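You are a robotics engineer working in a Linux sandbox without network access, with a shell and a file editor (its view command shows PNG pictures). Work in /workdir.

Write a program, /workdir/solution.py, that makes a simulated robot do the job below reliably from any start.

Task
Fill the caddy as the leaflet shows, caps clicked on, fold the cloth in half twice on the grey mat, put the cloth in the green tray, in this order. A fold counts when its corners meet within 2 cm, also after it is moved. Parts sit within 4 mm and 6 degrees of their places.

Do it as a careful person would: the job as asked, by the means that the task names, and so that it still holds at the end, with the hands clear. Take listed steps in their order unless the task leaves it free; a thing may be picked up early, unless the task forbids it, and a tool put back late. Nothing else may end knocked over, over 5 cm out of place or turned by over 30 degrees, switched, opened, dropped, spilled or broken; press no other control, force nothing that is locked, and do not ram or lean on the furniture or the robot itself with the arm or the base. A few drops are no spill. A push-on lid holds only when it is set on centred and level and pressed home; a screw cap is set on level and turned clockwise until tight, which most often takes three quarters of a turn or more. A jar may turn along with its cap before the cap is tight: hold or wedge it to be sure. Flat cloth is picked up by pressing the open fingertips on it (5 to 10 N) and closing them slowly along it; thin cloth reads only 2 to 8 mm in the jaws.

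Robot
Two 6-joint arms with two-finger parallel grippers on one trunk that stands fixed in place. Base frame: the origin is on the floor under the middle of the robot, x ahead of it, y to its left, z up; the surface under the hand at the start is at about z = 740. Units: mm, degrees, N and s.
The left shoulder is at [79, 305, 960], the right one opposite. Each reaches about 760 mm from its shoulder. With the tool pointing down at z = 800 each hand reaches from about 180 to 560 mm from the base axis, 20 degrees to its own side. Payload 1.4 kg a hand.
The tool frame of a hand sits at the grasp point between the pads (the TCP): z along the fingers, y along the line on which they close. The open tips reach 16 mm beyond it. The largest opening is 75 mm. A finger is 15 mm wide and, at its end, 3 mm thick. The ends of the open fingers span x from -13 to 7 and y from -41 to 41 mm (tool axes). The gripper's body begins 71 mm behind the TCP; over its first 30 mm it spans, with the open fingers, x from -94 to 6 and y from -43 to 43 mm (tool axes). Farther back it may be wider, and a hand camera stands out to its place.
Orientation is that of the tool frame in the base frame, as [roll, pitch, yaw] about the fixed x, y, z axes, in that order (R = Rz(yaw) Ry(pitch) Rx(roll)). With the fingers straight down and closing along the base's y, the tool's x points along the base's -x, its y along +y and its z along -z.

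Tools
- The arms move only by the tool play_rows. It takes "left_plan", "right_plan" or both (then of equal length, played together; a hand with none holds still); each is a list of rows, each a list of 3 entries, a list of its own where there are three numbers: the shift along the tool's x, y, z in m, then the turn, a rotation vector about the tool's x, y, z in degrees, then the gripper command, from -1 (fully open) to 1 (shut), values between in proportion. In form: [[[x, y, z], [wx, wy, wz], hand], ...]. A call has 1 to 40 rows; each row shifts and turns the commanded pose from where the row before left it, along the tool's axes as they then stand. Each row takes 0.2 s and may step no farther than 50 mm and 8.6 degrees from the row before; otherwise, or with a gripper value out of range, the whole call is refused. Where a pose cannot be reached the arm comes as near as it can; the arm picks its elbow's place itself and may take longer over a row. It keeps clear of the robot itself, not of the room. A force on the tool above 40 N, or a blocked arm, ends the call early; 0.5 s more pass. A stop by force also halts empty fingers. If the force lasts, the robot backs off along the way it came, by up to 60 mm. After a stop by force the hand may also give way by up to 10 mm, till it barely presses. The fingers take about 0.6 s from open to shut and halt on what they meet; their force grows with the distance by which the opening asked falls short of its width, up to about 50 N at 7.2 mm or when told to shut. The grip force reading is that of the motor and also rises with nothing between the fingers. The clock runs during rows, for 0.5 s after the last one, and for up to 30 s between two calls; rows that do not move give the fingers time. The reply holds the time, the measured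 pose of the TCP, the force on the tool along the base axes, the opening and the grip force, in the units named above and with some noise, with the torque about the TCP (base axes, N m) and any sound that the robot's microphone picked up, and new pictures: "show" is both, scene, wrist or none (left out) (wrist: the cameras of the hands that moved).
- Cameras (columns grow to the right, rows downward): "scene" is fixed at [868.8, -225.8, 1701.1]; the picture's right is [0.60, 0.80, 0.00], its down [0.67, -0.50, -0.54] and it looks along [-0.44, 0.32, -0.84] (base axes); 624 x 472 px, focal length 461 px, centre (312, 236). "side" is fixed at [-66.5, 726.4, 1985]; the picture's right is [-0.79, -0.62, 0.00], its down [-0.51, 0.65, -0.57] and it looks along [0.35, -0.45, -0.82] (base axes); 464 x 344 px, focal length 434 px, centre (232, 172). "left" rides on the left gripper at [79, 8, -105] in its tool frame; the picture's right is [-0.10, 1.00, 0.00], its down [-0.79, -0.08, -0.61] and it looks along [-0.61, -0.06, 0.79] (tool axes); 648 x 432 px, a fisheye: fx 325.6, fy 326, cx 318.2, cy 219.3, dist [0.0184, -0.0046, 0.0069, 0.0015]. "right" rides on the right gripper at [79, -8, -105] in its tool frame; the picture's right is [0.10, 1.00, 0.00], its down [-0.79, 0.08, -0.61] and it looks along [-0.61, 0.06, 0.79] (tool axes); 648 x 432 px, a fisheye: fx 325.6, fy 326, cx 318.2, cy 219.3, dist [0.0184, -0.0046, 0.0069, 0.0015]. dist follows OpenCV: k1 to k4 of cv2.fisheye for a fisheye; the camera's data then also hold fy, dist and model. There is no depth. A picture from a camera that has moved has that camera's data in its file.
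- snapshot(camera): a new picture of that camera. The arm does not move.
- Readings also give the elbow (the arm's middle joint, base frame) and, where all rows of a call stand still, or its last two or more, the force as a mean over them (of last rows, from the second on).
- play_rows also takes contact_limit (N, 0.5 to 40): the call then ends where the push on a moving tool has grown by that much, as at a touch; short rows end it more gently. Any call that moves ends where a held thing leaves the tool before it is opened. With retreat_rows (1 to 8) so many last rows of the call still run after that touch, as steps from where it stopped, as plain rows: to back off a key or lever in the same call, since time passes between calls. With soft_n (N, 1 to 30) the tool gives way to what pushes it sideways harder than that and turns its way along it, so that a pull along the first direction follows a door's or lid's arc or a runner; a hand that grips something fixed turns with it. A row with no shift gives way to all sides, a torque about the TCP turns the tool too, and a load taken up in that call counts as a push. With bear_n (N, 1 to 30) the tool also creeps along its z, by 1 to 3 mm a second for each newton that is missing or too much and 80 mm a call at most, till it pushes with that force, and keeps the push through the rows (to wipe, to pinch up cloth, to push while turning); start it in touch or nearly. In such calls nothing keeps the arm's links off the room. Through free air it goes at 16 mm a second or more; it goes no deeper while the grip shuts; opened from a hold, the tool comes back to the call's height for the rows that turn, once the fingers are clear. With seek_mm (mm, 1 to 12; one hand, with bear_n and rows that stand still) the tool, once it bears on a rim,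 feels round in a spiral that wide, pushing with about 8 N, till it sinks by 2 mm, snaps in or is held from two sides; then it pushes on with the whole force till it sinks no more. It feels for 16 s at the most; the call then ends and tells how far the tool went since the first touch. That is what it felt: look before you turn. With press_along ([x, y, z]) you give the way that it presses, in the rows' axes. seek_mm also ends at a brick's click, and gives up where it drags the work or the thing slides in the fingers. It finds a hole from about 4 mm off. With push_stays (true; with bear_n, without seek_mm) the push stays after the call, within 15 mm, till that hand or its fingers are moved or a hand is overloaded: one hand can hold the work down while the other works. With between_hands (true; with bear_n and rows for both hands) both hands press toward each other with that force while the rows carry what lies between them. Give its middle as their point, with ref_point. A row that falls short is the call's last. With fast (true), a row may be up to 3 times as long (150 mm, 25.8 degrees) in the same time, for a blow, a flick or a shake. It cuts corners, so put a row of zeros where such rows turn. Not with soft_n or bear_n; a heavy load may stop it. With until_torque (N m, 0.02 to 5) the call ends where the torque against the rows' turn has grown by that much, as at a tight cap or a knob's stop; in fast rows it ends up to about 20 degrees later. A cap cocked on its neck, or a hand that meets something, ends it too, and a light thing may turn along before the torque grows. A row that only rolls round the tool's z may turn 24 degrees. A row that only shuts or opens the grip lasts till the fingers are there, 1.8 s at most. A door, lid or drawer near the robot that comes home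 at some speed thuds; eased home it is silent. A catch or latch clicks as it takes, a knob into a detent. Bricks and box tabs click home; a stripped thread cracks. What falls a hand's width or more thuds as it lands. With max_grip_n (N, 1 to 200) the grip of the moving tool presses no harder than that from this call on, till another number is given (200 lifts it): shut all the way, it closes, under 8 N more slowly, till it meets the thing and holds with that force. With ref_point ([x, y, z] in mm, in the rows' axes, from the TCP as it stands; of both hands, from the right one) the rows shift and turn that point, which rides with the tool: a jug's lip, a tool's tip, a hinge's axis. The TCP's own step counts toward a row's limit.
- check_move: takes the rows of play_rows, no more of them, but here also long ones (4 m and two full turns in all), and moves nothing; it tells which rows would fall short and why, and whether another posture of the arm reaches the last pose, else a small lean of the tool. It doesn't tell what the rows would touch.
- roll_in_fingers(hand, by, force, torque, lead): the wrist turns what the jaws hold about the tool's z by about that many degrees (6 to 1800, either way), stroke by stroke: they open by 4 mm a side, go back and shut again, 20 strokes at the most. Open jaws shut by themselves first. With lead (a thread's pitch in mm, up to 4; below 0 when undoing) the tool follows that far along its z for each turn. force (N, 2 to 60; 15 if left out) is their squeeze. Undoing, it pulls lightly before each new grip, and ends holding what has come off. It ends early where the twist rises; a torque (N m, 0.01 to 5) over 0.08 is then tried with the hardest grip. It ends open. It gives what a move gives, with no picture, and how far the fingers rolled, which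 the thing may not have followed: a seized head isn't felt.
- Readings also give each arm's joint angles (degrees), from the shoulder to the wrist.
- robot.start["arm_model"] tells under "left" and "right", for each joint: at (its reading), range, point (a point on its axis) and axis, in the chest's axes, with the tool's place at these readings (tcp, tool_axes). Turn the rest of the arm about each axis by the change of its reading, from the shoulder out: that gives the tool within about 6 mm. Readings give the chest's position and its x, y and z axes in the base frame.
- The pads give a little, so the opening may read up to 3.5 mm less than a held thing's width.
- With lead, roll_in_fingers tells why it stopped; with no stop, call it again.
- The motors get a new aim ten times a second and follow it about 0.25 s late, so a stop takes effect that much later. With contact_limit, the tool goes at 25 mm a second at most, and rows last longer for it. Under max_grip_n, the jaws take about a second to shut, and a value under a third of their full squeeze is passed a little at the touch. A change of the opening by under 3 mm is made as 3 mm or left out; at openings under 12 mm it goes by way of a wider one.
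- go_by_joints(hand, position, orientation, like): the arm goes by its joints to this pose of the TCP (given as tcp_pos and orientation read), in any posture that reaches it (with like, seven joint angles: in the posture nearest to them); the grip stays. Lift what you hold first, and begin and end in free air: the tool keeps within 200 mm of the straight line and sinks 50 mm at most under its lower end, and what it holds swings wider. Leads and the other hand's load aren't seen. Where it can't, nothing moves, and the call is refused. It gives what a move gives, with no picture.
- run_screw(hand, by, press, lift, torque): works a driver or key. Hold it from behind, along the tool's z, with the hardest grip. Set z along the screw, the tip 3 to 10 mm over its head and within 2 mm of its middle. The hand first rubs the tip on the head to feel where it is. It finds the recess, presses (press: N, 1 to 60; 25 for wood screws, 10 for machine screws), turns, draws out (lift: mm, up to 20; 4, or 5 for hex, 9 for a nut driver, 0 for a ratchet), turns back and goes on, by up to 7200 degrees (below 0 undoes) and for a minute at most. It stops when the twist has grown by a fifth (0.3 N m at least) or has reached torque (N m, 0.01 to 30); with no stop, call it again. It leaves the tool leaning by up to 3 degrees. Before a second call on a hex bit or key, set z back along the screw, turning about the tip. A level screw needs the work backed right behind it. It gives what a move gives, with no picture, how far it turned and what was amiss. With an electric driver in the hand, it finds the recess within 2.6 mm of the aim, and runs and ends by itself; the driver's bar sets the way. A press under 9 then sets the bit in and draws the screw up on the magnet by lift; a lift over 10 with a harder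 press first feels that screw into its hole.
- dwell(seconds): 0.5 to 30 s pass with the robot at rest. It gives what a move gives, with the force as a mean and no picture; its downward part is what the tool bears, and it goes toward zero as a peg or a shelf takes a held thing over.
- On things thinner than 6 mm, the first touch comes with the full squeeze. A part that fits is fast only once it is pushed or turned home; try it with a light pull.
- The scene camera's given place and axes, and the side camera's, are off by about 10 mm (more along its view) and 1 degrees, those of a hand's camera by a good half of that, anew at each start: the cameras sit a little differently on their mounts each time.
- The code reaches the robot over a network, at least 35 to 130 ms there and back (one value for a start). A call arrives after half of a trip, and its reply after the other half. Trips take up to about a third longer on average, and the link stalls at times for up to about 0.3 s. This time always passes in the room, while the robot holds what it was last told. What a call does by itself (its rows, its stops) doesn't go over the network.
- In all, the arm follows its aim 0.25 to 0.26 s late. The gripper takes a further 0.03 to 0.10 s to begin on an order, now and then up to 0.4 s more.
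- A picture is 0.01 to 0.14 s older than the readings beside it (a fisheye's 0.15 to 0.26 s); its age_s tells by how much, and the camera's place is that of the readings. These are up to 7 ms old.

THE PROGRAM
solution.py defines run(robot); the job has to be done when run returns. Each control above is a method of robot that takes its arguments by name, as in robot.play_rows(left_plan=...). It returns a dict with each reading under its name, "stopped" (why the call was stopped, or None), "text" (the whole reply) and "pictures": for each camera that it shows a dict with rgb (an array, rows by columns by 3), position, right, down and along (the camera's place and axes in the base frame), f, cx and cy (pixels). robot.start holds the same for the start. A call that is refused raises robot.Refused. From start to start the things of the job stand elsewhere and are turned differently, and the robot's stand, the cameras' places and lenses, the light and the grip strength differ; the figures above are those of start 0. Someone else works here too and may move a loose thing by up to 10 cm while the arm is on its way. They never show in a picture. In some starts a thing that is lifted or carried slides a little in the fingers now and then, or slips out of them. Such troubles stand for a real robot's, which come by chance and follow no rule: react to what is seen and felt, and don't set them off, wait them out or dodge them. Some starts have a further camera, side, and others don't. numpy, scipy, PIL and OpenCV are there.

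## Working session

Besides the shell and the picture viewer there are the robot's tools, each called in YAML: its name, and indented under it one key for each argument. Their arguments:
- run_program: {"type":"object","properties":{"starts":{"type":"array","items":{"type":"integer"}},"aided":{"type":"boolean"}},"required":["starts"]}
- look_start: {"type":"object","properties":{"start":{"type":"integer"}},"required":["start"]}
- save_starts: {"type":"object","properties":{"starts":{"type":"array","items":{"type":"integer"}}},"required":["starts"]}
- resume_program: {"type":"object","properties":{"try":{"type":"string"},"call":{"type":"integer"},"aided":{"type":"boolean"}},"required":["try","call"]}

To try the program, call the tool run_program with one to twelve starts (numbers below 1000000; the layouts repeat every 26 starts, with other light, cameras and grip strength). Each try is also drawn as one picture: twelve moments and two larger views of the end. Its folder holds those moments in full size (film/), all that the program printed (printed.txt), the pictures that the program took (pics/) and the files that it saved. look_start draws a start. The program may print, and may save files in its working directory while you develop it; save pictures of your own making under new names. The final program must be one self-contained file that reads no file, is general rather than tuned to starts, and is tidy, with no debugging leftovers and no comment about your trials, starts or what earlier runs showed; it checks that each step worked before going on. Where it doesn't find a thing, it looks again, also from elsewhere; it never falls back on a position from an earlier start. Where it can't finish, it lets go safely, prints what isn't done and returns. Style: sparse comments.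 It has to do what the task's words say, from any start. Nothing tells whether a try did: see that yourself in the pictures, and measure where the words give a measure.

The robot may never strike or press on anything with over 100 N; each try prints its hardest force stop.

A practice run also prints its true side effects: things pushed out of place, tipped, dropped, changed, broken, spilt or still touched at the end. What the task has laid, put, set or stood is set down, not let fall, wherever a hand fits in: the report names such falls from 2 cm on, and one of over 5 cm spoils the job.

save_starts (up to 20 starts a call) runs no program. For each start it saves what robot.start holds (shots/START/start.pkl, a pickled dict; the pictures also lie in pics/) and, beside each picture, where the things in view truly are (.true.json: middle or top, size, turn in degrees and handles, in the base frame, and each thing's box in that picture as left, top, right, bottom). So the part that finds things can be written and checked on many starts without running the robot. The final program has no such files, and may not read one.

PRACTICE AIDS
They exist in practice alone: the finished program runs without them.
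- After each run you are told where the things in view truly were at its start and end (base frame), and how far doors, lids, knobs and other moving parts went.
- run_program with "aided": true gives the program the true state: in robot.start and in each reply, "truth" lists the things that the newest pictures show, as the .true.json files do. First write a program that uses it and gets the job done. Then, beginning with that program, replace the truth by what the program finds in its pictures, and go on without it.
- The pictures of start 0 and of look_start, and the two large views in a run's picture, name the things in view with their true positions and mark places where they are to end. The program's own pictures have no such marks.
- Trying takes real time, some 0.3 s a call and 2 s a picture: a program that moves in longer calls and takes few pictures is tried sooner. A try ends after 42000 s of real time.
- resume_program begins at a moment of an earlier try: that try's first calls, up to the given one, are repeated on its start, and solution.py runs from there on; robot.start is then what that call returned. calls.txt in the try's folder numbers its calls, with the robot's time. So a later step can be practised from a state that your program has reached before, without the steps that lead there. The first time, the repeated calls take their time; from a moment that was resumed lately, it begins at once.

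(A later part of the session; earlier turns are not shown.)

resume_program:
  try: "200_start1006"
  call: 114
  aided: true

```text
start 1006: the program ran to its end; ended at 289 s after 14 calls; force stops 0; side effects: wb cloth is still touched; picture: runs/204_start1006/film.png
truly, at the start (base frame, mm): marker caddy middle [691.0, 256.0, 763.0], turned 2.0 degrees; black marker middle [473.0, 397.0, 755.0], turned -90.0 degrees; blue marker middle [473.0, 485.0, 755.0], turned -90.0 degrees; red marker middle [473.0, 355.0, 755.0], turned -90.0 degrees; green marker middle [473.0, 441.0, 755.0], turned -90.0 degrees; board eraser middle [718.0, 420.0, 755.0], turned 51.0 degrees; board spray bottle middle [516.0, 222.0, 798.0], turned 91.0 degrees; black marker cap middle [392.0, 222.0, 750.0], turned -145.0 degrees; blue marker cap middle [440.0, 222.0, 750.0], turned -79.0 degrees; red marker cap middle [358.0, 466.0, 750.0], turned -42.0 degrees; green marker cap middle [533.0, 302.0, 750.0], turned -52.0 degrees; cloth middle [584.0, -5.0, 744.0], its own corners [[413.0, 127.0, 743.0], [450.0, -176.0, 743.0], [755.0, -132.0, 743.0], [720.0, 153.0, 743.0]], 99% lying open; grey mat top [584.0, -5.0, 742.0], turned -90.0 degrees; tray top [759.0, -339.0, 744.0], turned -96.0 degrees
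truly, at the end (base frame, mm): marker caddy middle [691.0, 256.0, 763.0], turned 2.0 degrees; black marker middle [473.0, 397.0, 755.0], turned -90.0 degrees; blue marker middle [473.0, 485.0, 755.0], turned -90.0 degrees; red marker middle [473.0, 355.0, 755.0], turned -90.0 degrees; green marker middle [473.0, 441.0, 755.0], turned -90.0 degrees; board eraser middle [718.0, 420.0, 755.0], turned 51.0 degrees; board spray bottle middle [752.0, 237.0, 804.0], turned 113.0 degrees; black marker cap middle [392.0, 222.0, 750.0], turned -145.0 degrees; blue marker cap middle [440.0, 222.0, 750.0], turned -79.0 degrees; red marker cap middle [358.0, 466.0, 750.0], turned -42.0 degrees; green marker cap middle [533.0, 302.0, 750.0], turned -52.0 degrees; cloth middle [474.0, 22.0, 754.0], its own corners [[508.0, 135.0, 803.0], [552.0, -110.0, 753.0], [552.0, -131.0, 743.0], [509.0, 136.0, 803.0]], 47% lying open; grey mat top [584.0, -5.0, 742.0], turned -90.0 degrees; tray top [759.0, -339.0, 744.0], turned -96.0 degrees; leaflet middle [947.0, 209.0, 873.0], turned -84.0 degrees
calls 128 real 54
```

```bash
cd /workdir && python3 t180.py 201 202 203 204
```

```text
e 203.1006 L18 l9  z -1.5  1.3 slid  0.2 w 3.4 drag   1   4     r  -3,  3, -2 F2  E 
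e 201.1000 L12 l7  z -0.8  2.1 slid -0.5 w 3.6 drag   2   9     r   7, -7,  7 F2  E 
f 204.1006 L18 l10 z -1.0  2.0 slid  4.8 w 4.8 drag   9  15     r  -1, -1,  0 F2  E 
f 202.1000 L12 l8  z -1.1  2.0 slid  1.4 w 2.4 drag   6  16     r   8, -8, 18 F2  E 
4 low-drag F2 [99]
```

```bash
cd /workdir && cat > tmp/e.py <<'E'
from ed import *
f='src/l_pinch.py'
block(f,"        pin, (lead, give)","        changes = arm.joints(tools)",'''        pin = self.tip(arm) + way * arm.opening / 2
        drops = [self.ground(pin) + K('pressed', PRESSED)[layers] - self.ground(pin - (width - 6 * (width < widths[0])) * way) for width in widths]
        leans = np.degrees(drops / np.maximum(widths, 16) - drops[0] / widths[0]).clip(max=90 * (layers > 1 or drops[0] > THICK[1] + 1))
        tools = Pose(pin - np.outer(widths / 2, way), turn(np.outer(leans, np.cross(way, UP))) @ tool.R) * Pose(-TIP)
''')
sub(f,'''edge.
        On two layers the soft arm starts ahead of the fingers, lest the inner one drag the top layer outward."""''','edge."""')
sub(f,"PRESS = {","PRESSED = {1: 2.3, 2: 1.4}\nPRESS = {")
f='src/m_cloth.py'
sub(f,"[down.shifted(22 * UP + 2 * way), self.holding(arm, level(arm.grasp + 17 * way, MAT + 62), way)]","[down.shifted(22 * UP + 2 * way + 3 * across), self.holding(arm, level(arm.grasp + 17 * way + K('slack', 12) * across, MAT + 62), way)]")
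sub(f,"PEEL = [(-215,","PEEL = [(-203,")
E
PYTHONPATH=. python3 tmp/e.py; grep -n "THICK\[\|PRESS\[" src/*.py | cut -c1-90;  ./var.sh '[12][09][01]_start' "[dict(n='g',steps=['fold_once','fold_again'])]" dbg cdbg cgo
```

```text
src/l_pinch.py:148:        outer, inner, width = self.ground(edge - out * way), self.groun
src/l_pinch.py:201:        self.touch(arm, tool, PRESS[layers] @ np.array([way, -UP]))
src/l_pinch.py:206:        leans = np.degrees(drops / np.maximum(widths, 16) - drops[0] / 
src/m_cloth.py:33:        spot = corner + K('iny', 130) * np.cross(left, UP) - 35 * left +
```

resume_program:
  try: "191_start1000"
  call: 105
  aided: true

```text
start 1000: the program ran to its end; ended at 315 s after 47 calls; force stops 0; side effects: none; picture: runs/205_start1000/film.png
truly, at the start (base frame, mm): marker caddy middle [571.0, 362.0, 763.0], turned -6.0 degrees; black marker middle [423.0, 497.0, 755.0], turned -90.0 degrees; blue marker middle [423.0, 585.0, 755.0], turned -90.0 degrees; red marker middle [423.0, 455.0, 755.0], turned -90.0 degrees; green marker middle [423.0, 541.0, 755.0], turned -90.0 degrees; board eraser middle [563.0, 501.0, 755.0], turned -7.0 degrees; board spray bottle middle [325.0, 233.0, 798.0], turned 72.0 degrees; black marker cap middle [327.0, 352.0, 750.0], turned 163.0 degrees; blue marker cap middle [429.0, 307.0, 750.0], turned -158.0 degrees; red marker cap middle [325.0, 452.0, 750.0], turned -124.0 degrees; green marker cap middle [723.0, 469.0, 750.0], turned -174.0 degrees; cloth middle [534.0, 95.0, 744.0], its own corners [[363.0, 227.0, 743.0], [400.0, -76.0, 743.0], [705.0, -32.0, 743.0], [670.0, 253.0, 743.0]], 99% lying open; grey mat top [534.0, 95.0, 742.0], turned -90.0 degrees; tray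 top [695.0, -223.0, 744.0], turned -107.0 degrees
truly, at the end (base frame, mm): marker caddy middle [571.0, 362.0, 763.0], turned -6.0 degrees; black marker middle [423.0, 497.0, 755.0], turned -90.0 degrees; blue marker middle [423.0, 585.0, 755.0], turned -90.0 degrees; red marker middle [423.0, 455.0, 755.0], turned -90.0 degrees; green marker middle [423.0, 541.0, 755.0], turned -90.0 degrees; board eraser middle [563.0, 501.0, 755.0], turned -7.0 degrees; board spray bottle middle [628.0, 335.0, 804.0], turned 19.0 degrees; black marker cap middle [327.0, 352.0, 750.0], turned 163.0 degrees; blue marker cap middle [429.0, 307.0, 750.0], turned -158.0 degrees; red marker cap middle [325.0, 452.0, 750.0], turned -124.0 degrees; green marker cap middle [723.0, 469.0, 750.0], turned -174.0 degrees; cloth middle [468.0, 13.0, 752.0], its own corners [[542.0, -73.0, 766.0], [543.0, -28.0, 744.0], [535.0, -44.0, 743.0], [543.0, -42.0, 759.0]], 26% lying open; grey mat top [534.0, 95.0, 742.0], turned -90.0 degrees; tray top [695.0, -223.0, 744.0], turned -107.0 degrees
calls 152 real 138
```

resume_program:
  try: "200_start1006"
  call: 114
  aided: true

```text
start 1006: the program ran to its end; ended at 410 s after 88 calls; force stops 0; side effects: none; picture: runs/206_start1006/film.png
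truly, at the start (base frame, mm): marker caddy middle [691.0, 256.0, 763.0], turned 2.0 degrees; black marker middle [473.0, 397.0, 755.0], turned -90.0 degrees; blue marker middle [473.0, 485.0, 755.0], turned -90.0 degrees; red marker middle [473.0, 355.0, 755.0], turned -90.0 degrees; green marker middle [473.0, 441.0, 755.0], turned -90.0 degrees; board eraser middle [718.0, 420.0, 755.0], turned 51.0 degrees; board spray bottle middle [516.0, 222.0, 798.0], turned 91.0 degrees; black marker cap middle [392.0, 222.0, 750.0], turned -145.0 degrees; blue marker cap middle [440.0, 222.0, 750.0], turned -79.0 degrees; red marker cap middle [358.0, 466.0, 750.0], turned -42.0 degrees; green marker cap middle [533.0, 302.0, 750.0], turned -52.0 degrees; cloth middle [584.0, -5.0, 744.0], its own corners [[413.0, 127.0, 743.0], [450.0, -176.0, 743.0], [755.0, -132.0, 743.0], [720.0, 153.0, 743.0]], 99% lying open; grey mat top [584.0, -5.0, 742.0], turned -90.0 degrees; tray top [759.0, -339.0, 744.0], turned -96.0 degrees
truly, at the end (base frame, mm): marker caddy middle [691.0, 256.0, 763.0], turned 2.0 degrees; black marker middle [473.0, 397.0, 755.0], turned -90.0 degrees; blue marker middle [473.0, 485.0, 755.0], turned -90.0 degrees; red marker middle [473.0, 355.0, 755.0], turned -90.0 degrees; green marker middle [473.0, 441.0, 755.0], turned -90.0 degrees; board eraser middle [718.0, 420.0, 755.0], turned 51.0 degrees; board spray bottle middle [752.0, 237.0, 804.0], turned 113.0 degrees; black marker cap middle [392.0, 222.0, 750.0], turned -145.0 degrees; blue marker cap middle [440.0, 222.0, 750.0], turned -79.0 degrees; red marker cap middle [358.0, 466.0, 750.0], turned -42.0 degrees; green marker cap middle [533.0, 302.0, 750.0], turned -52.0 degrees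; cloth middle [479.0, -57.0, 748.0], its own corners [[546.0, -135.0, 747.0], [553.0, -121.0, 748.0], [552.0, -131.0, 743.0], [550.0, -117.0, 751.0]], 27% lying open; grey mat top [584.0, -5.0, 742.0], turned -90.0 degrees; tray top [759.0, -339.0, 744.0], turned -96.0 degrees
calls 202 real 171
```

resume_program:
  try: "191_start1041"
  call: 212
  aided: true

```text
start 1041: the program ran to its end; ended at 506 s after 45 calls; force stops 0; side effects: none; picture: runs/207_start1041/film.png
truly, at the start (base frame, mm): marker caddy middle [689.0, 77.0, 763.0], turned -174.0 degrees; black marker middle [473.0, 147.0, 755.0], turned -90.0 degrees; blue marker middle [473.0, 235.0, 755.0], turned -90.0 degrees; red marker middle [473.0, 105.0, 755.0], turned -90.0 degrees; green marker middle [473.0, 191.0, 755.0], turned -90.0 degrees; board eraser middle [657.0, 225.0, 755.0], turned -103.0 degrees; board spray bottle middle [375.0, -120.0, 798.0], turned -109.0 degrees; black marker cap middle [454.0, 25.0, 750.0], turned 161.0 degrees; blue marker cap middle [392.0, -14.0, 750.0], turned -91.0 degrees; red marker cap middle [631.0, -65.0, 752.0], turned -139.0 degrees; green marker cap middle [362.0, 231.0, 750.0], turned 118.0 degrees; cloth middle [613.0, -254.0, 744.0], its own corners [[433.0, -133.0, 743.0], [491.0, -433.0, 743.0], [792.0, -370.0, 741.0], [738.0, -86.0, 743.0]], 99% lying open; grey mat top [584.0, -255.0, 742.0], turned -90.0 degrees; tray top [654.0, -588.0, 744.0], turned -84.0 degrees
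truly, at the end (base frame, mm): marker caddy middle [689.0, 77.0, 763.0], turned -174.0 degrees; black marker middle [473.0, 147.0, 755.0], turned -90.0 degrees; blue marker middle [473.0, 235.0, 755.0], turned -90.0 degrees; red marker middle [473.0, 105.0, 755.0], turned -90.0 degrees; green marker middle [473.0, 191.0, 755.0], turned -90.0 degrees; board eraser middle [657.0, 225.0, 755.0], turned -103.0 degrees; board spray bottle middle [627.0, 91.0, 804.0], turned -67.0 degrees; black marker cap middle [454.0, 25.0, 750.0], turned 161.0 degrees; blue marker cap middle [392.0, -14.0, 750.0], turned -91.0 degrees; red marker cap middle [634.0, -64.0, 752.0], turned 21.0 degrees; green marker cap middle [362.0, 231.0, 750.0], turned 118.0 degrees; cloth middle [470.0, -352.0, 745.0], its own corners [[539.0, -429.0, 746.0], [536.0, -428.0, 745.0], [535.0, -426.0, 743.0], [533.0, -419.0, 757.0]], 27% lying open; grey mat top [584.0, -255.0, 742.0], turned -90.0 degrees; tray top [654.0, -588.0, 744.0], turned -84.0 degrees
calls 257 real 145
```

```bash
cd /workdir && python3 t180.py 205 206 207; python3 - <<'E'
import glob,re
for d in sorted(glob.glob('runs/20[567]_*')):
    print(d,*[re.sub(' +',' ',l)[:110] for l in open(d+'/out.txt') if l.startswith(('above','FOLD_AGAIN'))],sep='\n')
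E
```

```text
g 206.1006 L18 l9  z -1.1  2.0 slid  1.6 w 2.1 drag   6   6   7 r   2, -2, 15 F2 18 E 18
g 207.1041 L1  r12 z -0.2  3.0 slid  1.7 w 3.4 drag   8   8   8 r   9,-10, 19 F2 12 E 12
g 205.1000 L12 l7  z -1.2  1.7 slid -0.7 w 2.2 drag   8   9  13 r  -2,  1, -4 F2 45 E 45
3 low-drag F2 []
runs/205_start1000
above 135 c3 -10,-121, 28| 3, 21, 29| 7, 18, 4| -11, 18, 27| SPREAD 36 xy 21 top 44 42.2 74.4 

above 150 c3 9,-137, 17| 8, -29, 23| 8, 16, 1| 8, 2, 16| SPREAD 50 xy 45 top 48 42.2 74.9 

FOLD_AGAIN 152 c3 9,-137, 17| 8, -29, 23| 8, 16, 1| 8, 2, 16| SPREAD 50 xy 45 top 48 42.2 74.9 

runs/206_start1006
above 144 c3 -60, -93, 9| -15, 9, 3| -2, 12, 10| -28, 33, 8| SPREAD 44 xy 43 top 30 42.0 75.0 

above 159 c3 -48, -97, 9| -14, 9, 4| -2, 12, 10| -16, 29, 8| SPREAD 34 xy 33 top 29 42.0 75.0 

above 172 c3 -43,-104, 10| -13, 4, 5| -2, 12, 10| -11, 22, 9| SPREAD 26 xy 25 top 30 42.0 75.0 

above 187 c3 -44,-103, 10| -13, 4, 4| -1, 12, 9| -12, 23, 9| SPREAD 27 xy 26 top 30 42.0 75.0 

above 200 c3 -34,-112, 9| -6, -4, 4| 1, 10, 5| -2, 14, 8| SPREAD 19 xy 18 top 30 42.0 75.0 

FOLD_AGAIN 202 c3 -34,-112, 9| -6, -4, 4| 1, 10, 5| -2, 14, 8| SPREAD 19 xy 18 top 30 42.0 75.0 

runs/207_start1041
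above 242 c3 -58,-155, 16| -2, 4, 3| -4, 5, 2| -10, 16, 15| SPREAD 24 xy 18 top 19 41.4 75.0 

above 255 c3 -51,-164, 15| 4, -3, 3| 1, -2, 2| -2, 7, 14| SPREAD 16 xy 12 top 15 41.4 74.5 

FOLD_AGAIN 257 c3 -51,-164, 15| 4, -3, 3| 1, -2, 2| -2, 7, 14| SPREAD 16 xy 12 top 15 41.4 74.5 
```

```bash
cd /workdir && ./cv.sh 4 '191_start1000/s_*fold_once*' '191_start1000/v_103_above*' '205_start1000/v_*target*' '205_start1000/v_*_up*' '205_start1000/v_135*'  '200_start1006/s_*fold_once*' '206_start1006/v_*target*' '206_start1006/v_144*'
```

```text
(no output)
```

View /workdir/tmp/a.png

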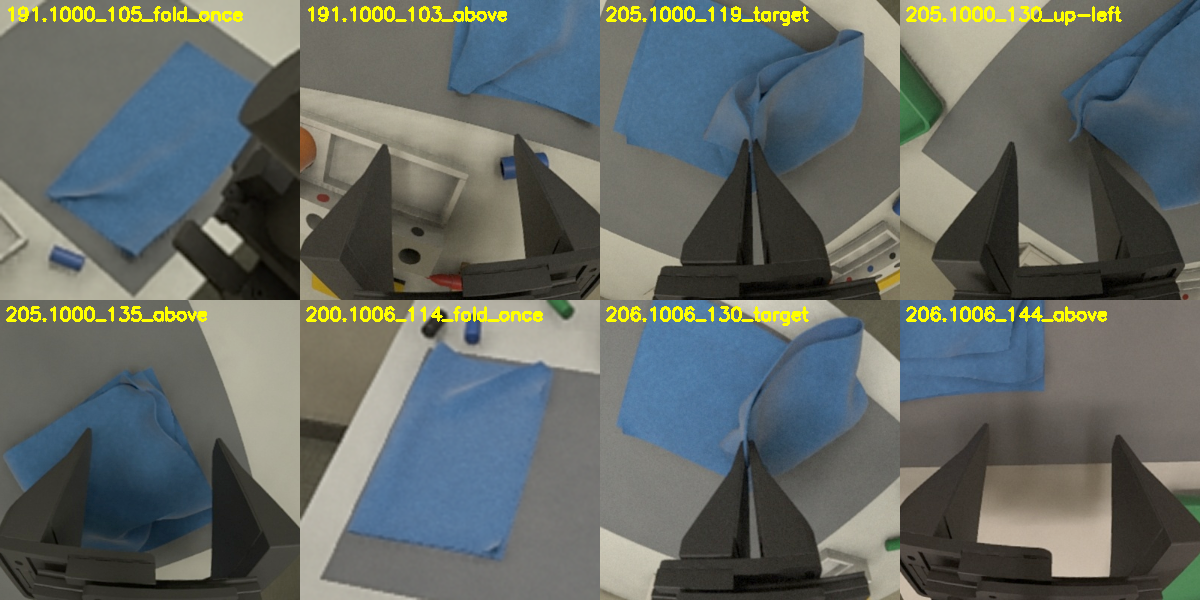

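```bash
cd /workdir && cat > t181.py <<'E'
import sys,glob,re,numpy as np,cv2
from mont import mont
ims=[];names=[]
for r in sys.argv[1:]:
  for d in sorted(glob.glob(f'runs/{r}_start*')):
    L=[re.sub(r' +',' ',l).strip() for l in open(d+'/out.txt',errors='ignore')]
    f=glob.glob(d+'/s_*fold_once*'); f2=[l for l in L if l.startswith('FOLD_AGAIN') and 'SPREAD' in l]
    if not f or not f2: continue
    im=cv2.imread(f[0]); b,g,r_=np.moveaxis(im.astype(float),-1,0);n,_,st,c=cv2.connectedComponentsWithStats(np.uint8((b>1.4*r_)&(b>1.1*g)&(b>30)));k=1+st[1:,4].argmax();w=int(max(st[k,2],st[k,3],90)*.55)
    x,y=int(st[k,0]+st[k,2]/2),int(st[k,1]+st[k,3]/2);im=cv2.resize(cv2.copyMakeBorder(im,w,w,w,w,0)[y:y+2*w,x:x+2*w],(150,150),interpolation=cv2.INTER_CUBIC)
    v=im.astype(float).sum(-1); m=np.median(v[55:95,55:95]); im=np.uint8(np.clip(128+400*(v/m-1),0,255)); s=int(re.search(r'xy (\d+)',f2[0])[1])
    ims.append((s,d[5:8]+'.'+d.split('start')[1],np.dstack([im]*3)))
ims.sort(key=lambda a:a[0]); mont([i[2].copy() for i in ims],9,'tmp/a.png',1,['%s %d'%(i[1],i[0]) for i in ims])
E
python3 t181.py 187 189 190 191 200
```

```text
(no output)
```

View /workdir/tmp/a.png

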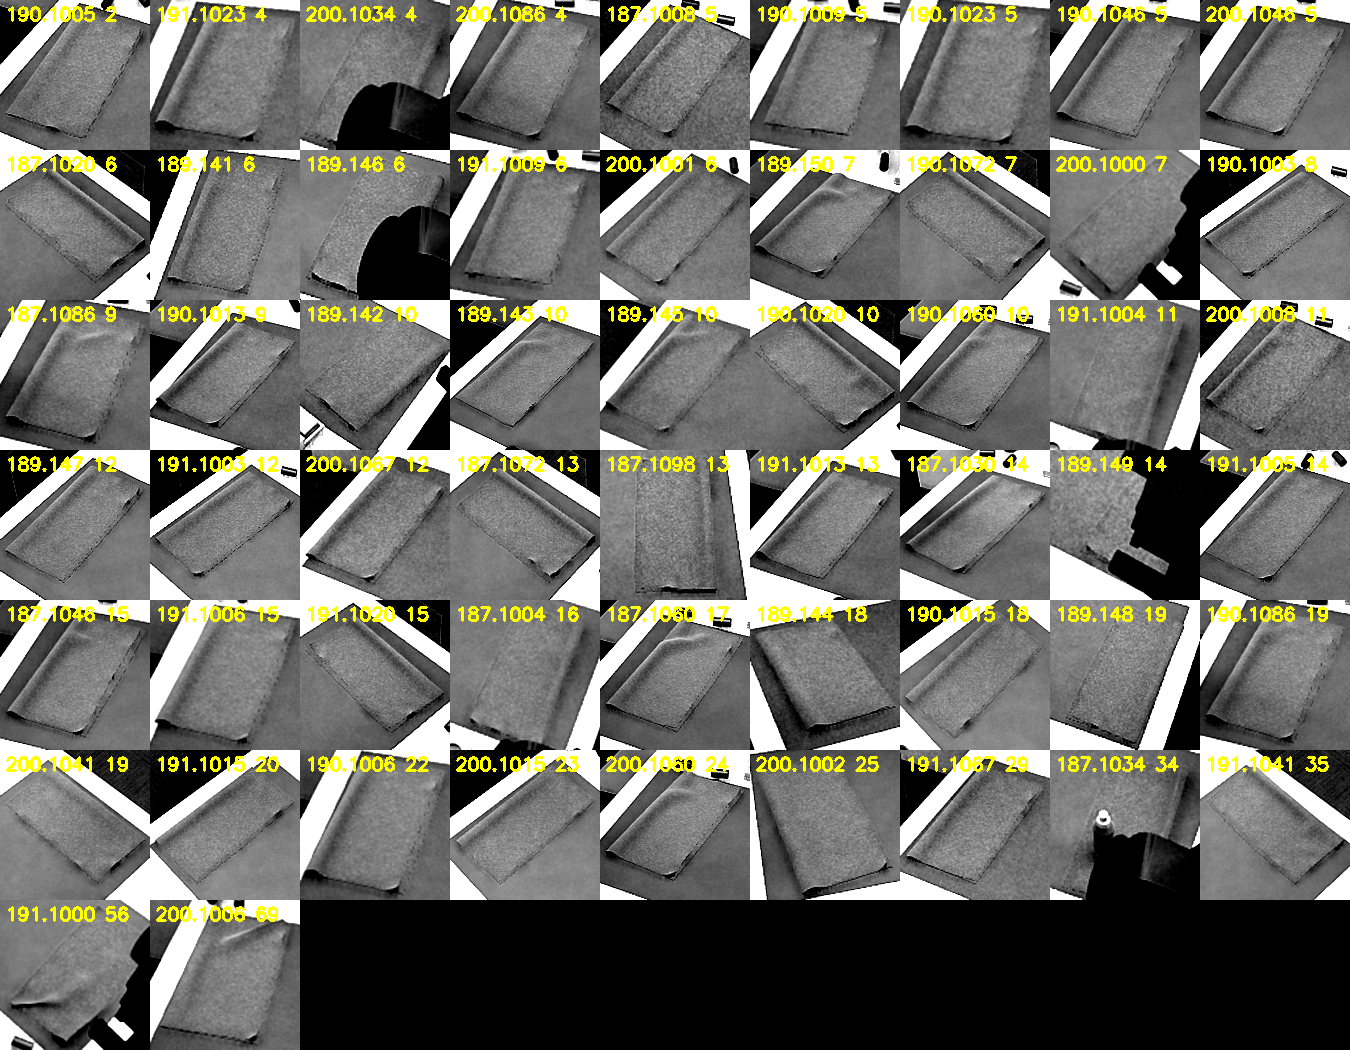

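```bash
cd /workdir && wc -l src/*.py && cat src/l_pinch.py && cat var.sh
```

```text
   110 src/a_kin.py
   109 src/b_shapes.py
   153 src/c_arm.py
   190 src/d_view.py
   156 src/e_calib.py
   239 src/f_things.py
   152 src/g_motion.py
   109 src/h_survey.py
   198 src/i_plan.py
   341 src/j_hands.py
   165 src/k_caddy.py
   235 src/l_pinch.py
   417 src/m_cloth.py
    39 src/n_run.py
  2613 total
TIP = np.array([.75, 0, 16])
LEANS = range(-30, 61, 3)
HELD = 1.1
THICK = {1: 2.3, 2: 2.6, 4: 3.3}
PRESSED = {1: 2.3, 2: 1.4}
PRESS = {1: (2, 8), 2: (1.5, 3.5), 4: (3.5, 10)}


def fingertip(R):
    """The lowest point of the shut fingers, in the tool's axes."""
    return TIP + np.multiply.outer(np.clip(R[..., 2, 0] / .1, -1, 1), [-6.25, 0, 0])


def slant(tool):
    return float(np.degrees(np.arccos(-tool.R[2, 2])))


def within_reach(arm, tool):
    """The pose, tilted about the fingertips if the arm does not reach it otherwise."""
    tip = tool * Pose(TIP)
    tilts = np.outer(sorted(range(-20, 31, 2), key=abs), unit(np.cross(tip.p - SHOULDER[arm.side], UP)))
    tools = Pose(tip.p, turn(tilts) @ tip.R) * Pose(-TIP)
    return tools[int(np.argmax(arm.slack(arm.joints(tools)) > -3))]


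def persist(move, *args, **options):
    """Goes on with a move during which the cloth may leave the fingers."""
    for _ in range(3):
        with suppress(Slipped):
            return move(*args, **options)


def level(spot, z=MAT):
    return np.r_[spot[:2], z]


def cloth_corner(views, rough, one, other, z, radius=40.):
    """Where the cloth's edges that face the two directions meet near a spot; None if that is out of sight."""
    grid = Map(rough[0] - 2 * radius, rough[0] + 2 * radius, rough[1] - 2 * radius, rough[1] + 2 * radius, 1.)
    layers = tint(grid.layers(views, z), 'cloth')
    blue = cv2.morphologyEx(np.uint8(cv2.GaussianBlur(np.float32(consensus(layers)), (0, 0), .8) > .5), cv2.MORPH_OPEN, np.ones((3, 3), np.uint8))
    _, labels, stats, _ = cv2.connectedComponentsWithStats(blue)
    if stats[1:, 4].max(initial=0) < 500:
        return None
    points = grid.spots(z)[labels == 1 + stats[1:, 4].argmax()]
    tip = points[(points @ (one + other)).argmax()]
    near = points[norm(points - tip) < 20] - tip
    corner = tip + one * np.percentile(near @ one, 99.5) + other * np.percentile(near @ other, 99.5)
    unseen = np.isnan(layers).all(0)[norm(grid.xy - corner[:2]) < 5]
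    return None if unseen.any() or norm((corner - rough)[:2]) > radius else level(corner)


def top_corner(view, rough, out, radius):
    """The tip of the pack's top layer near a corner that points a way, by the shade along its edges; None if it is not seen."""
    grid = Map(-80, 25, -80, 25, .5)
    spots = rough + grid.spots(8) @ rot(2, 45 - bearing(out))
    colour, seen = sample(view.colour, view.pixels(spots)), view.sees(spots)
    shade, blue = np.log(colour.sum(-1) + .05), cv2.GaussianBlur(np.float32(tint(colour, 'cloth')), (0, 0), 1.5)
    grain = np.abs(cv2.GaussianBlur(shade, (0, 0), 2) - cv2.GaussianBlur(shade, (0, 0), 4))[(blue > .9) & seen]
    shade /= np.clip(np.median(np.r_[grain, 0]) / .0065, 1, 1.8)
    offsets = Map(-36, 36.1, -36, 36.1, .5).xy
    smear = lambda image, weight: cv2.filter2D(np.float32(image), -1, np.float32(share(weight)))

    def edge(across, along):
        band = lambda image, at: smear(image, np.exp(-((across - at) / .8) ** 2 - (along / 4) ** 2)[50:-50, 50:-50])
        step = band(shade, -1.2) - band(shade, 1.2) - .3 * (band(shade, -4) - band(shade, 4))
        on_cloth = band(blue, 2.5) ** 2
        sure = (np.clip((step - .012) / .04, 0, 1) * on_cloth + .45 * (1 - on_cloth)) * band(blue, -2) ** 2 * (band(seen, 0) > .99)
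        return smear(sure, np.exp(-(across / .6) ** 2 + along / 25) * (along < 0))

    one, other = (np.max([edge(*np.moveaxis(axes @ rot(2, angle)[:2, :2], -1, 0)) for angle in range(-21, 22, 3)], 0) for axes in (offsets, offsets[..., ::-1]))
    score = (2 * np.sqrt(np.abs(one * other)) - .001 * grid.xy.sum(-1)) * (norm(grid.xy + radius / 4) < radius)
    return level(spots.reshape(-1, 3)[score.argmax()], rough[2]) if score.max() > .6 else None


def blueness(view, spots):
    """The share of the spots in sight that have the cloth's colour."""
    seen = view.sees(spots)
    return float(np.sum(tint(sample(view.colour, view.pixels(spots)), 'cloth') * seen) / max(seen.sum(), 1))


class Pincher(Filler):
    """Picks up, carries and smooths cloth."""

    def tip(self, arm):
        return (arm.tool() * Pose(TIP)).p

    def off_mat(self, spot):
        return np.abs(self.mat.inv().carry(spot[None])[0, :2]).max() - MAT_HALF

    def ground(self, spot):
        return MAT if self.off_mat(spot) < 4 else TABLE

    def posture(self, arm, spot, way, facing, leans=LEANS, pitch=0., width=40., also=(), twists=(0,), apart=True, skip=(), lean=0.):
        """A pose that brings the fingertips to a spot, closing along the way, tilted and twisted as little as reach and room allow.

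        The same axes must also serve at the given shifts from the spot."""
        leaned, pitched, twisted = np.array(list(product(leans, range(-39, 64, 3), twists)), float).T
        R = turn(np.outer(twisted, UP)) @ turn(np.outer(-leaned, np.cross(UP, way))) @ aim(bearing(way) + 90 * facing, pitched)
        tools = Pose(spot - R @ TIP + 6.25 * np.abs(R[:, 2, :1]) * UP, R)
        cost = (leaned - lean) ** 2 + .4 * (pitched - pitch) ** 2 + .5 * twisted ** 2 + (twisted / 6.5) ** 4
        joints = [arm.joints(tools.shifted(shift)) for shift in [0 * UP, *also]]
        good = np.nonzero(np.all([arm.slack(q) >= 4 for q in joints], 0))[0]
        good = good[np.argsort(cost[good])][:800]
        for q in joints * bool(len(good)):
            balls = arm.balls(q[good], width)
            height = np.where(balls[..., 3] > 0, balls[..., 2] - balls[..., 3] - MAT - 15, np.inf).min(-1)
            room = np.minimum(gap(self.obstacles(arm, skip)[1:], balls, 15), height + 5)
            if apart:
                room = np.minimum(room, gap(self.other(arm).solids(), balls, 55) - 40)
            cost[good] += np.where(room > 4, 3 * (15 - room) ** 2, np.inf)
        if np.isinf(cost[good].min(initial=np.inf)):
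            raise Stuck('the cloth is out of reach')
        return tools[good[cost[good].argmin()]]

    def carry(self, vias, step=15., width=None, free=True):
        """Takes each arm straight from pose to pose, all in step, while the fingers may open to a width."""
        paths, last = {arm: [] for arm in vias}, {arm: arm.tool() for arm in vias}
        for goals in zip(*([within_reach(arm, tool) for tool in tools] for arm, tools in vias.items())):
            n = int(max(max(norm(goal.p - last[arm].p) / step, norm(turn_of(last[arm].R.T @ goal.R)) / 5) for arm, goal in zip(vias, goals))) + 1
            for arm, goal in zip(vias, goals):
                path = arm.joints(last[arm].toward(goal, np.arange(n + 1) / n))
                good = np.nonzero(arm.slack(path) > -3)[0]
                if not len(good):
                    raise Stuck('the cloth is out of reach')
                paths[arm] += list(resample(path[good], np.interp(np.arange(1, n + 1), good, np.arange(len(good)))))
                last[arm] = goal
        if width is None:
            self.follow({arm: np.array(path) for arm, path in paths.items()}, free)
        else:
            self.play({arm: arm.orders(path) for arm, path in paths.items()}, [arm.grip] + [jaw(opening) for opening in np.linspace(max(arm.opening, 13), width, len(paths[arm]) - 1)])

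    def touch(self, arm, tool, force, point=None):
        """Lowers the fingertips to a pose and presses with them."""
        point = fingertip(tool.R) if point is None else point
        self.carry({arm: [tool.shifted(12 * UP)]}, 20)
        self.settle(arm, tool.p + tool.R @ point + 10 * UP, point, 1.2)
        self.nudge(arm, -11 * UP, point, free=False)
        self.play({arm: np.linspace(arm.order, self.bearing_on(arm, force, point), 4)[1:]})

    def sideways(self, arm, shift):
        """The change of the motor orders that shifts the fingertips a little."""
        return np.r_[np.linalg.solve(arm.levers(fingertip(arm.tool().R))[:, :3], shift), 0, 0, 0]

    def astride(self, arm, edge, way, facing, depth, layers):
        """The pose and opening with one fingertip outside an edge, clear of the mat's rim, and the other so deep on the cloth."""
        out = min(range(6, 23, 4), key=lambda out: -4 < self.off_mat(edge - out * way) < 10)
        outer, inner, width = self.ground(edge - out * way), self.ground(edge + depth * way) + THICK[layers], depth + out
        spot = level(edge + way * (depth - out) / 2, (outer + inner) / 2)
        tool = self.posture(arm, spot, way, facing, [np.degrees((inner - outer) / width)], width=width, also=[40 * UP, way * width / 2])
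        return tool.shifted(level(tool.R[:, 0], 0) * np.clip(25 * tool.R[2, 0], K('side', -9), 4.5)), width

    def rise(self, arm, height=35.):
        goal = self.tip(arm) + height * UP
        for _ in range(3):
            with suppress(Halted):
                return self.nudge(arm, goal - self.tip(arm), TIP, 3)

    def hover(self, arm, tool, width):
        self.grip(arm, width, max_grip_n=200)
        self.travel(arm, arm.joints(tool.shifted(40 * UP)))

    def watch(self, arm, spot, offset=200 * UP):
        """A picture of a spot from about so far off, past the open fingers."""
        draw = lambda low, high: self.chance.uniform(low, high, 4000)
        R = turn(np.degrees(np.arccos(unit(offset)[2])) * unit(np.cross(UP, offset))) @ aim(draw(-180, 180), draw(-40, 5), draw(-22, 22))
        offsets = -norm(offset) * R @ SIGHT
        q = arm.joints(Pose(spot + offsets - R @ arm.mount.p, R))
        cost, good = norm((q - arm.q) * EFFORT) / 6 + norm(offsets - offset), np.nonzero(arm.slack(q) > 5)[0]
        good = good[np.argsort(cost[good])][:300]
        if len(good):
            balls = arm.balls(q[good], ANY_OPENING)
            good = good[(gap(self.obstacles(arm), balls) > 12) & (gap(self.other(arm).solids(), balls, 50) > 40)]
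        if not len(good):
            raise Stuck('no camera can be brought over the cloth')
        self.travel(arm, q[good[0]])
        self.grip(arm, OPEN)
        return self.look(arm)

    def drag(self, arm, goal):
        """Slides fingertips that bear on the cloth."""
        for _ in range(3):
            miss = level(goal - self.tip(arm), 0)
            if norm(miss) > 2.5:
                self.play({arm: arm.order + np.outer([.33, .67, 1], self.sideways(arm, miss))})

    def pat(self, arm, spot, out, force=3.5, shift=0 * UP):
        """Presses the shut fingers on the cloth, and slides its top layer along."""
        tool = self.posture(arm, spot, np.cross(UP, out), -1, [0], 8, 0, [40 * UP, shift], (0, -8, 8, -16, 16))
        self.hover(arm, tool, 0)
        self.touch(arm, tool, -force * UP)
        for goal in np.linspace(self.tip(arm), self.tip(arm) + shift, int(norm(shift) / 20) + 2)[1:]:
            self.drag(arm, goal)
        self.relax(arm)
        self.rise(arm)

    def scoop(self, arm, tool, way, layers):
        """The inner finger holds the cloth down while the outer one sweeps the edge up against it; tells whether that caught it.

        The hand's lean keeps the outer finger on the ground, also up the mat's edge."""
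        self.touch(arm, tool, PRESS[layers] @ np.array([way, -UP]))
        self.fingers(arm, way)  # dev
        widths, tool = np.r_[np.linspace(arm.opening, 13, int(arm.opening / 5)), 0, 0, 0], arm.tool()
        pin = self.tip(arm) + way * arm.opening / 2
        drops = [self.ground(pin) + K('pressed', PRESSED)[layers] - self.ground(pin - (width - 6 * (width < widths[0])) * way) for width in widths]
        leans = np.degrees(drops / np.maximum(widths, 16) - drops[0] / widths[0]).clip(max=90 * (layers > 1 or drops[0] > THICK[1] + 1))
        tools = Pose(pin - np.outer(widths / 2, way), turn(np.outer(leans, np.cross(way, UP))) @ tool.R) * Pose(-TIP)
        changes = arm.joints(tools) - arm.joints(tool)
        if not np.isfinite(changes).all():
            changes = np.outer((widths[0] - widths) / 2, self.sideways(arm, way))
        if K('stepwise', 0) and layers > 1: return self.stepwise(arm, way, widths, changes)  # dev
        with suppress(Slipped):
            self.play({arm: arm.order + changes[1:]}, [arm.grip] + [jaw(width) for width in widths[1:-1]])
        self.fingers(arm, way)  # dev
        return self.clinch(arm)

    def straddle(self, arm, tool, force):
        """Both fingers slide over the ground and gather what lies between them; tells whether they hold it."""
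        self.touch(arm, tool, -7 * UP)
        self.play({arm: np.linspace(arm.order, self.bearing_on(arm, -force * UP, fingertip(tool.R)), 3)[1:]})
        self.fingers(arm, tool.R[:, 1])  # dev
        widths = np.r_[np.linspace(arm.opening, 13, int(arm.opening / 6))[1:], 0, 0]
        with suppress(Slipped):
            self.play({arm: [arm.order] * len(widths)}, [jaw(width) for width in widths])
        self.fingers(arm, tool.R[:, 1])  # dev
        return self.clinch(arm)

    def clinch(self, arm):
        """Sees that the fingers are shut, and stops pressing down; tells whether they hold cloth."""
        if arm.opening > 5:
            self.grip(arm, 0)
        arm.grasp = self.tip(arm)
        with suppress(Slipped):
            self.relax(arm)
        return HELD < arm.opening < 9
#!/bin/bash
# var.sh FROM 'variants' builds...
echo "$1" > tmp/from; echo "$2" > tmp/variants; rm -rf tmp/lock; mkdir tmp/lock; shift 2; python3 build.py "$@"
```

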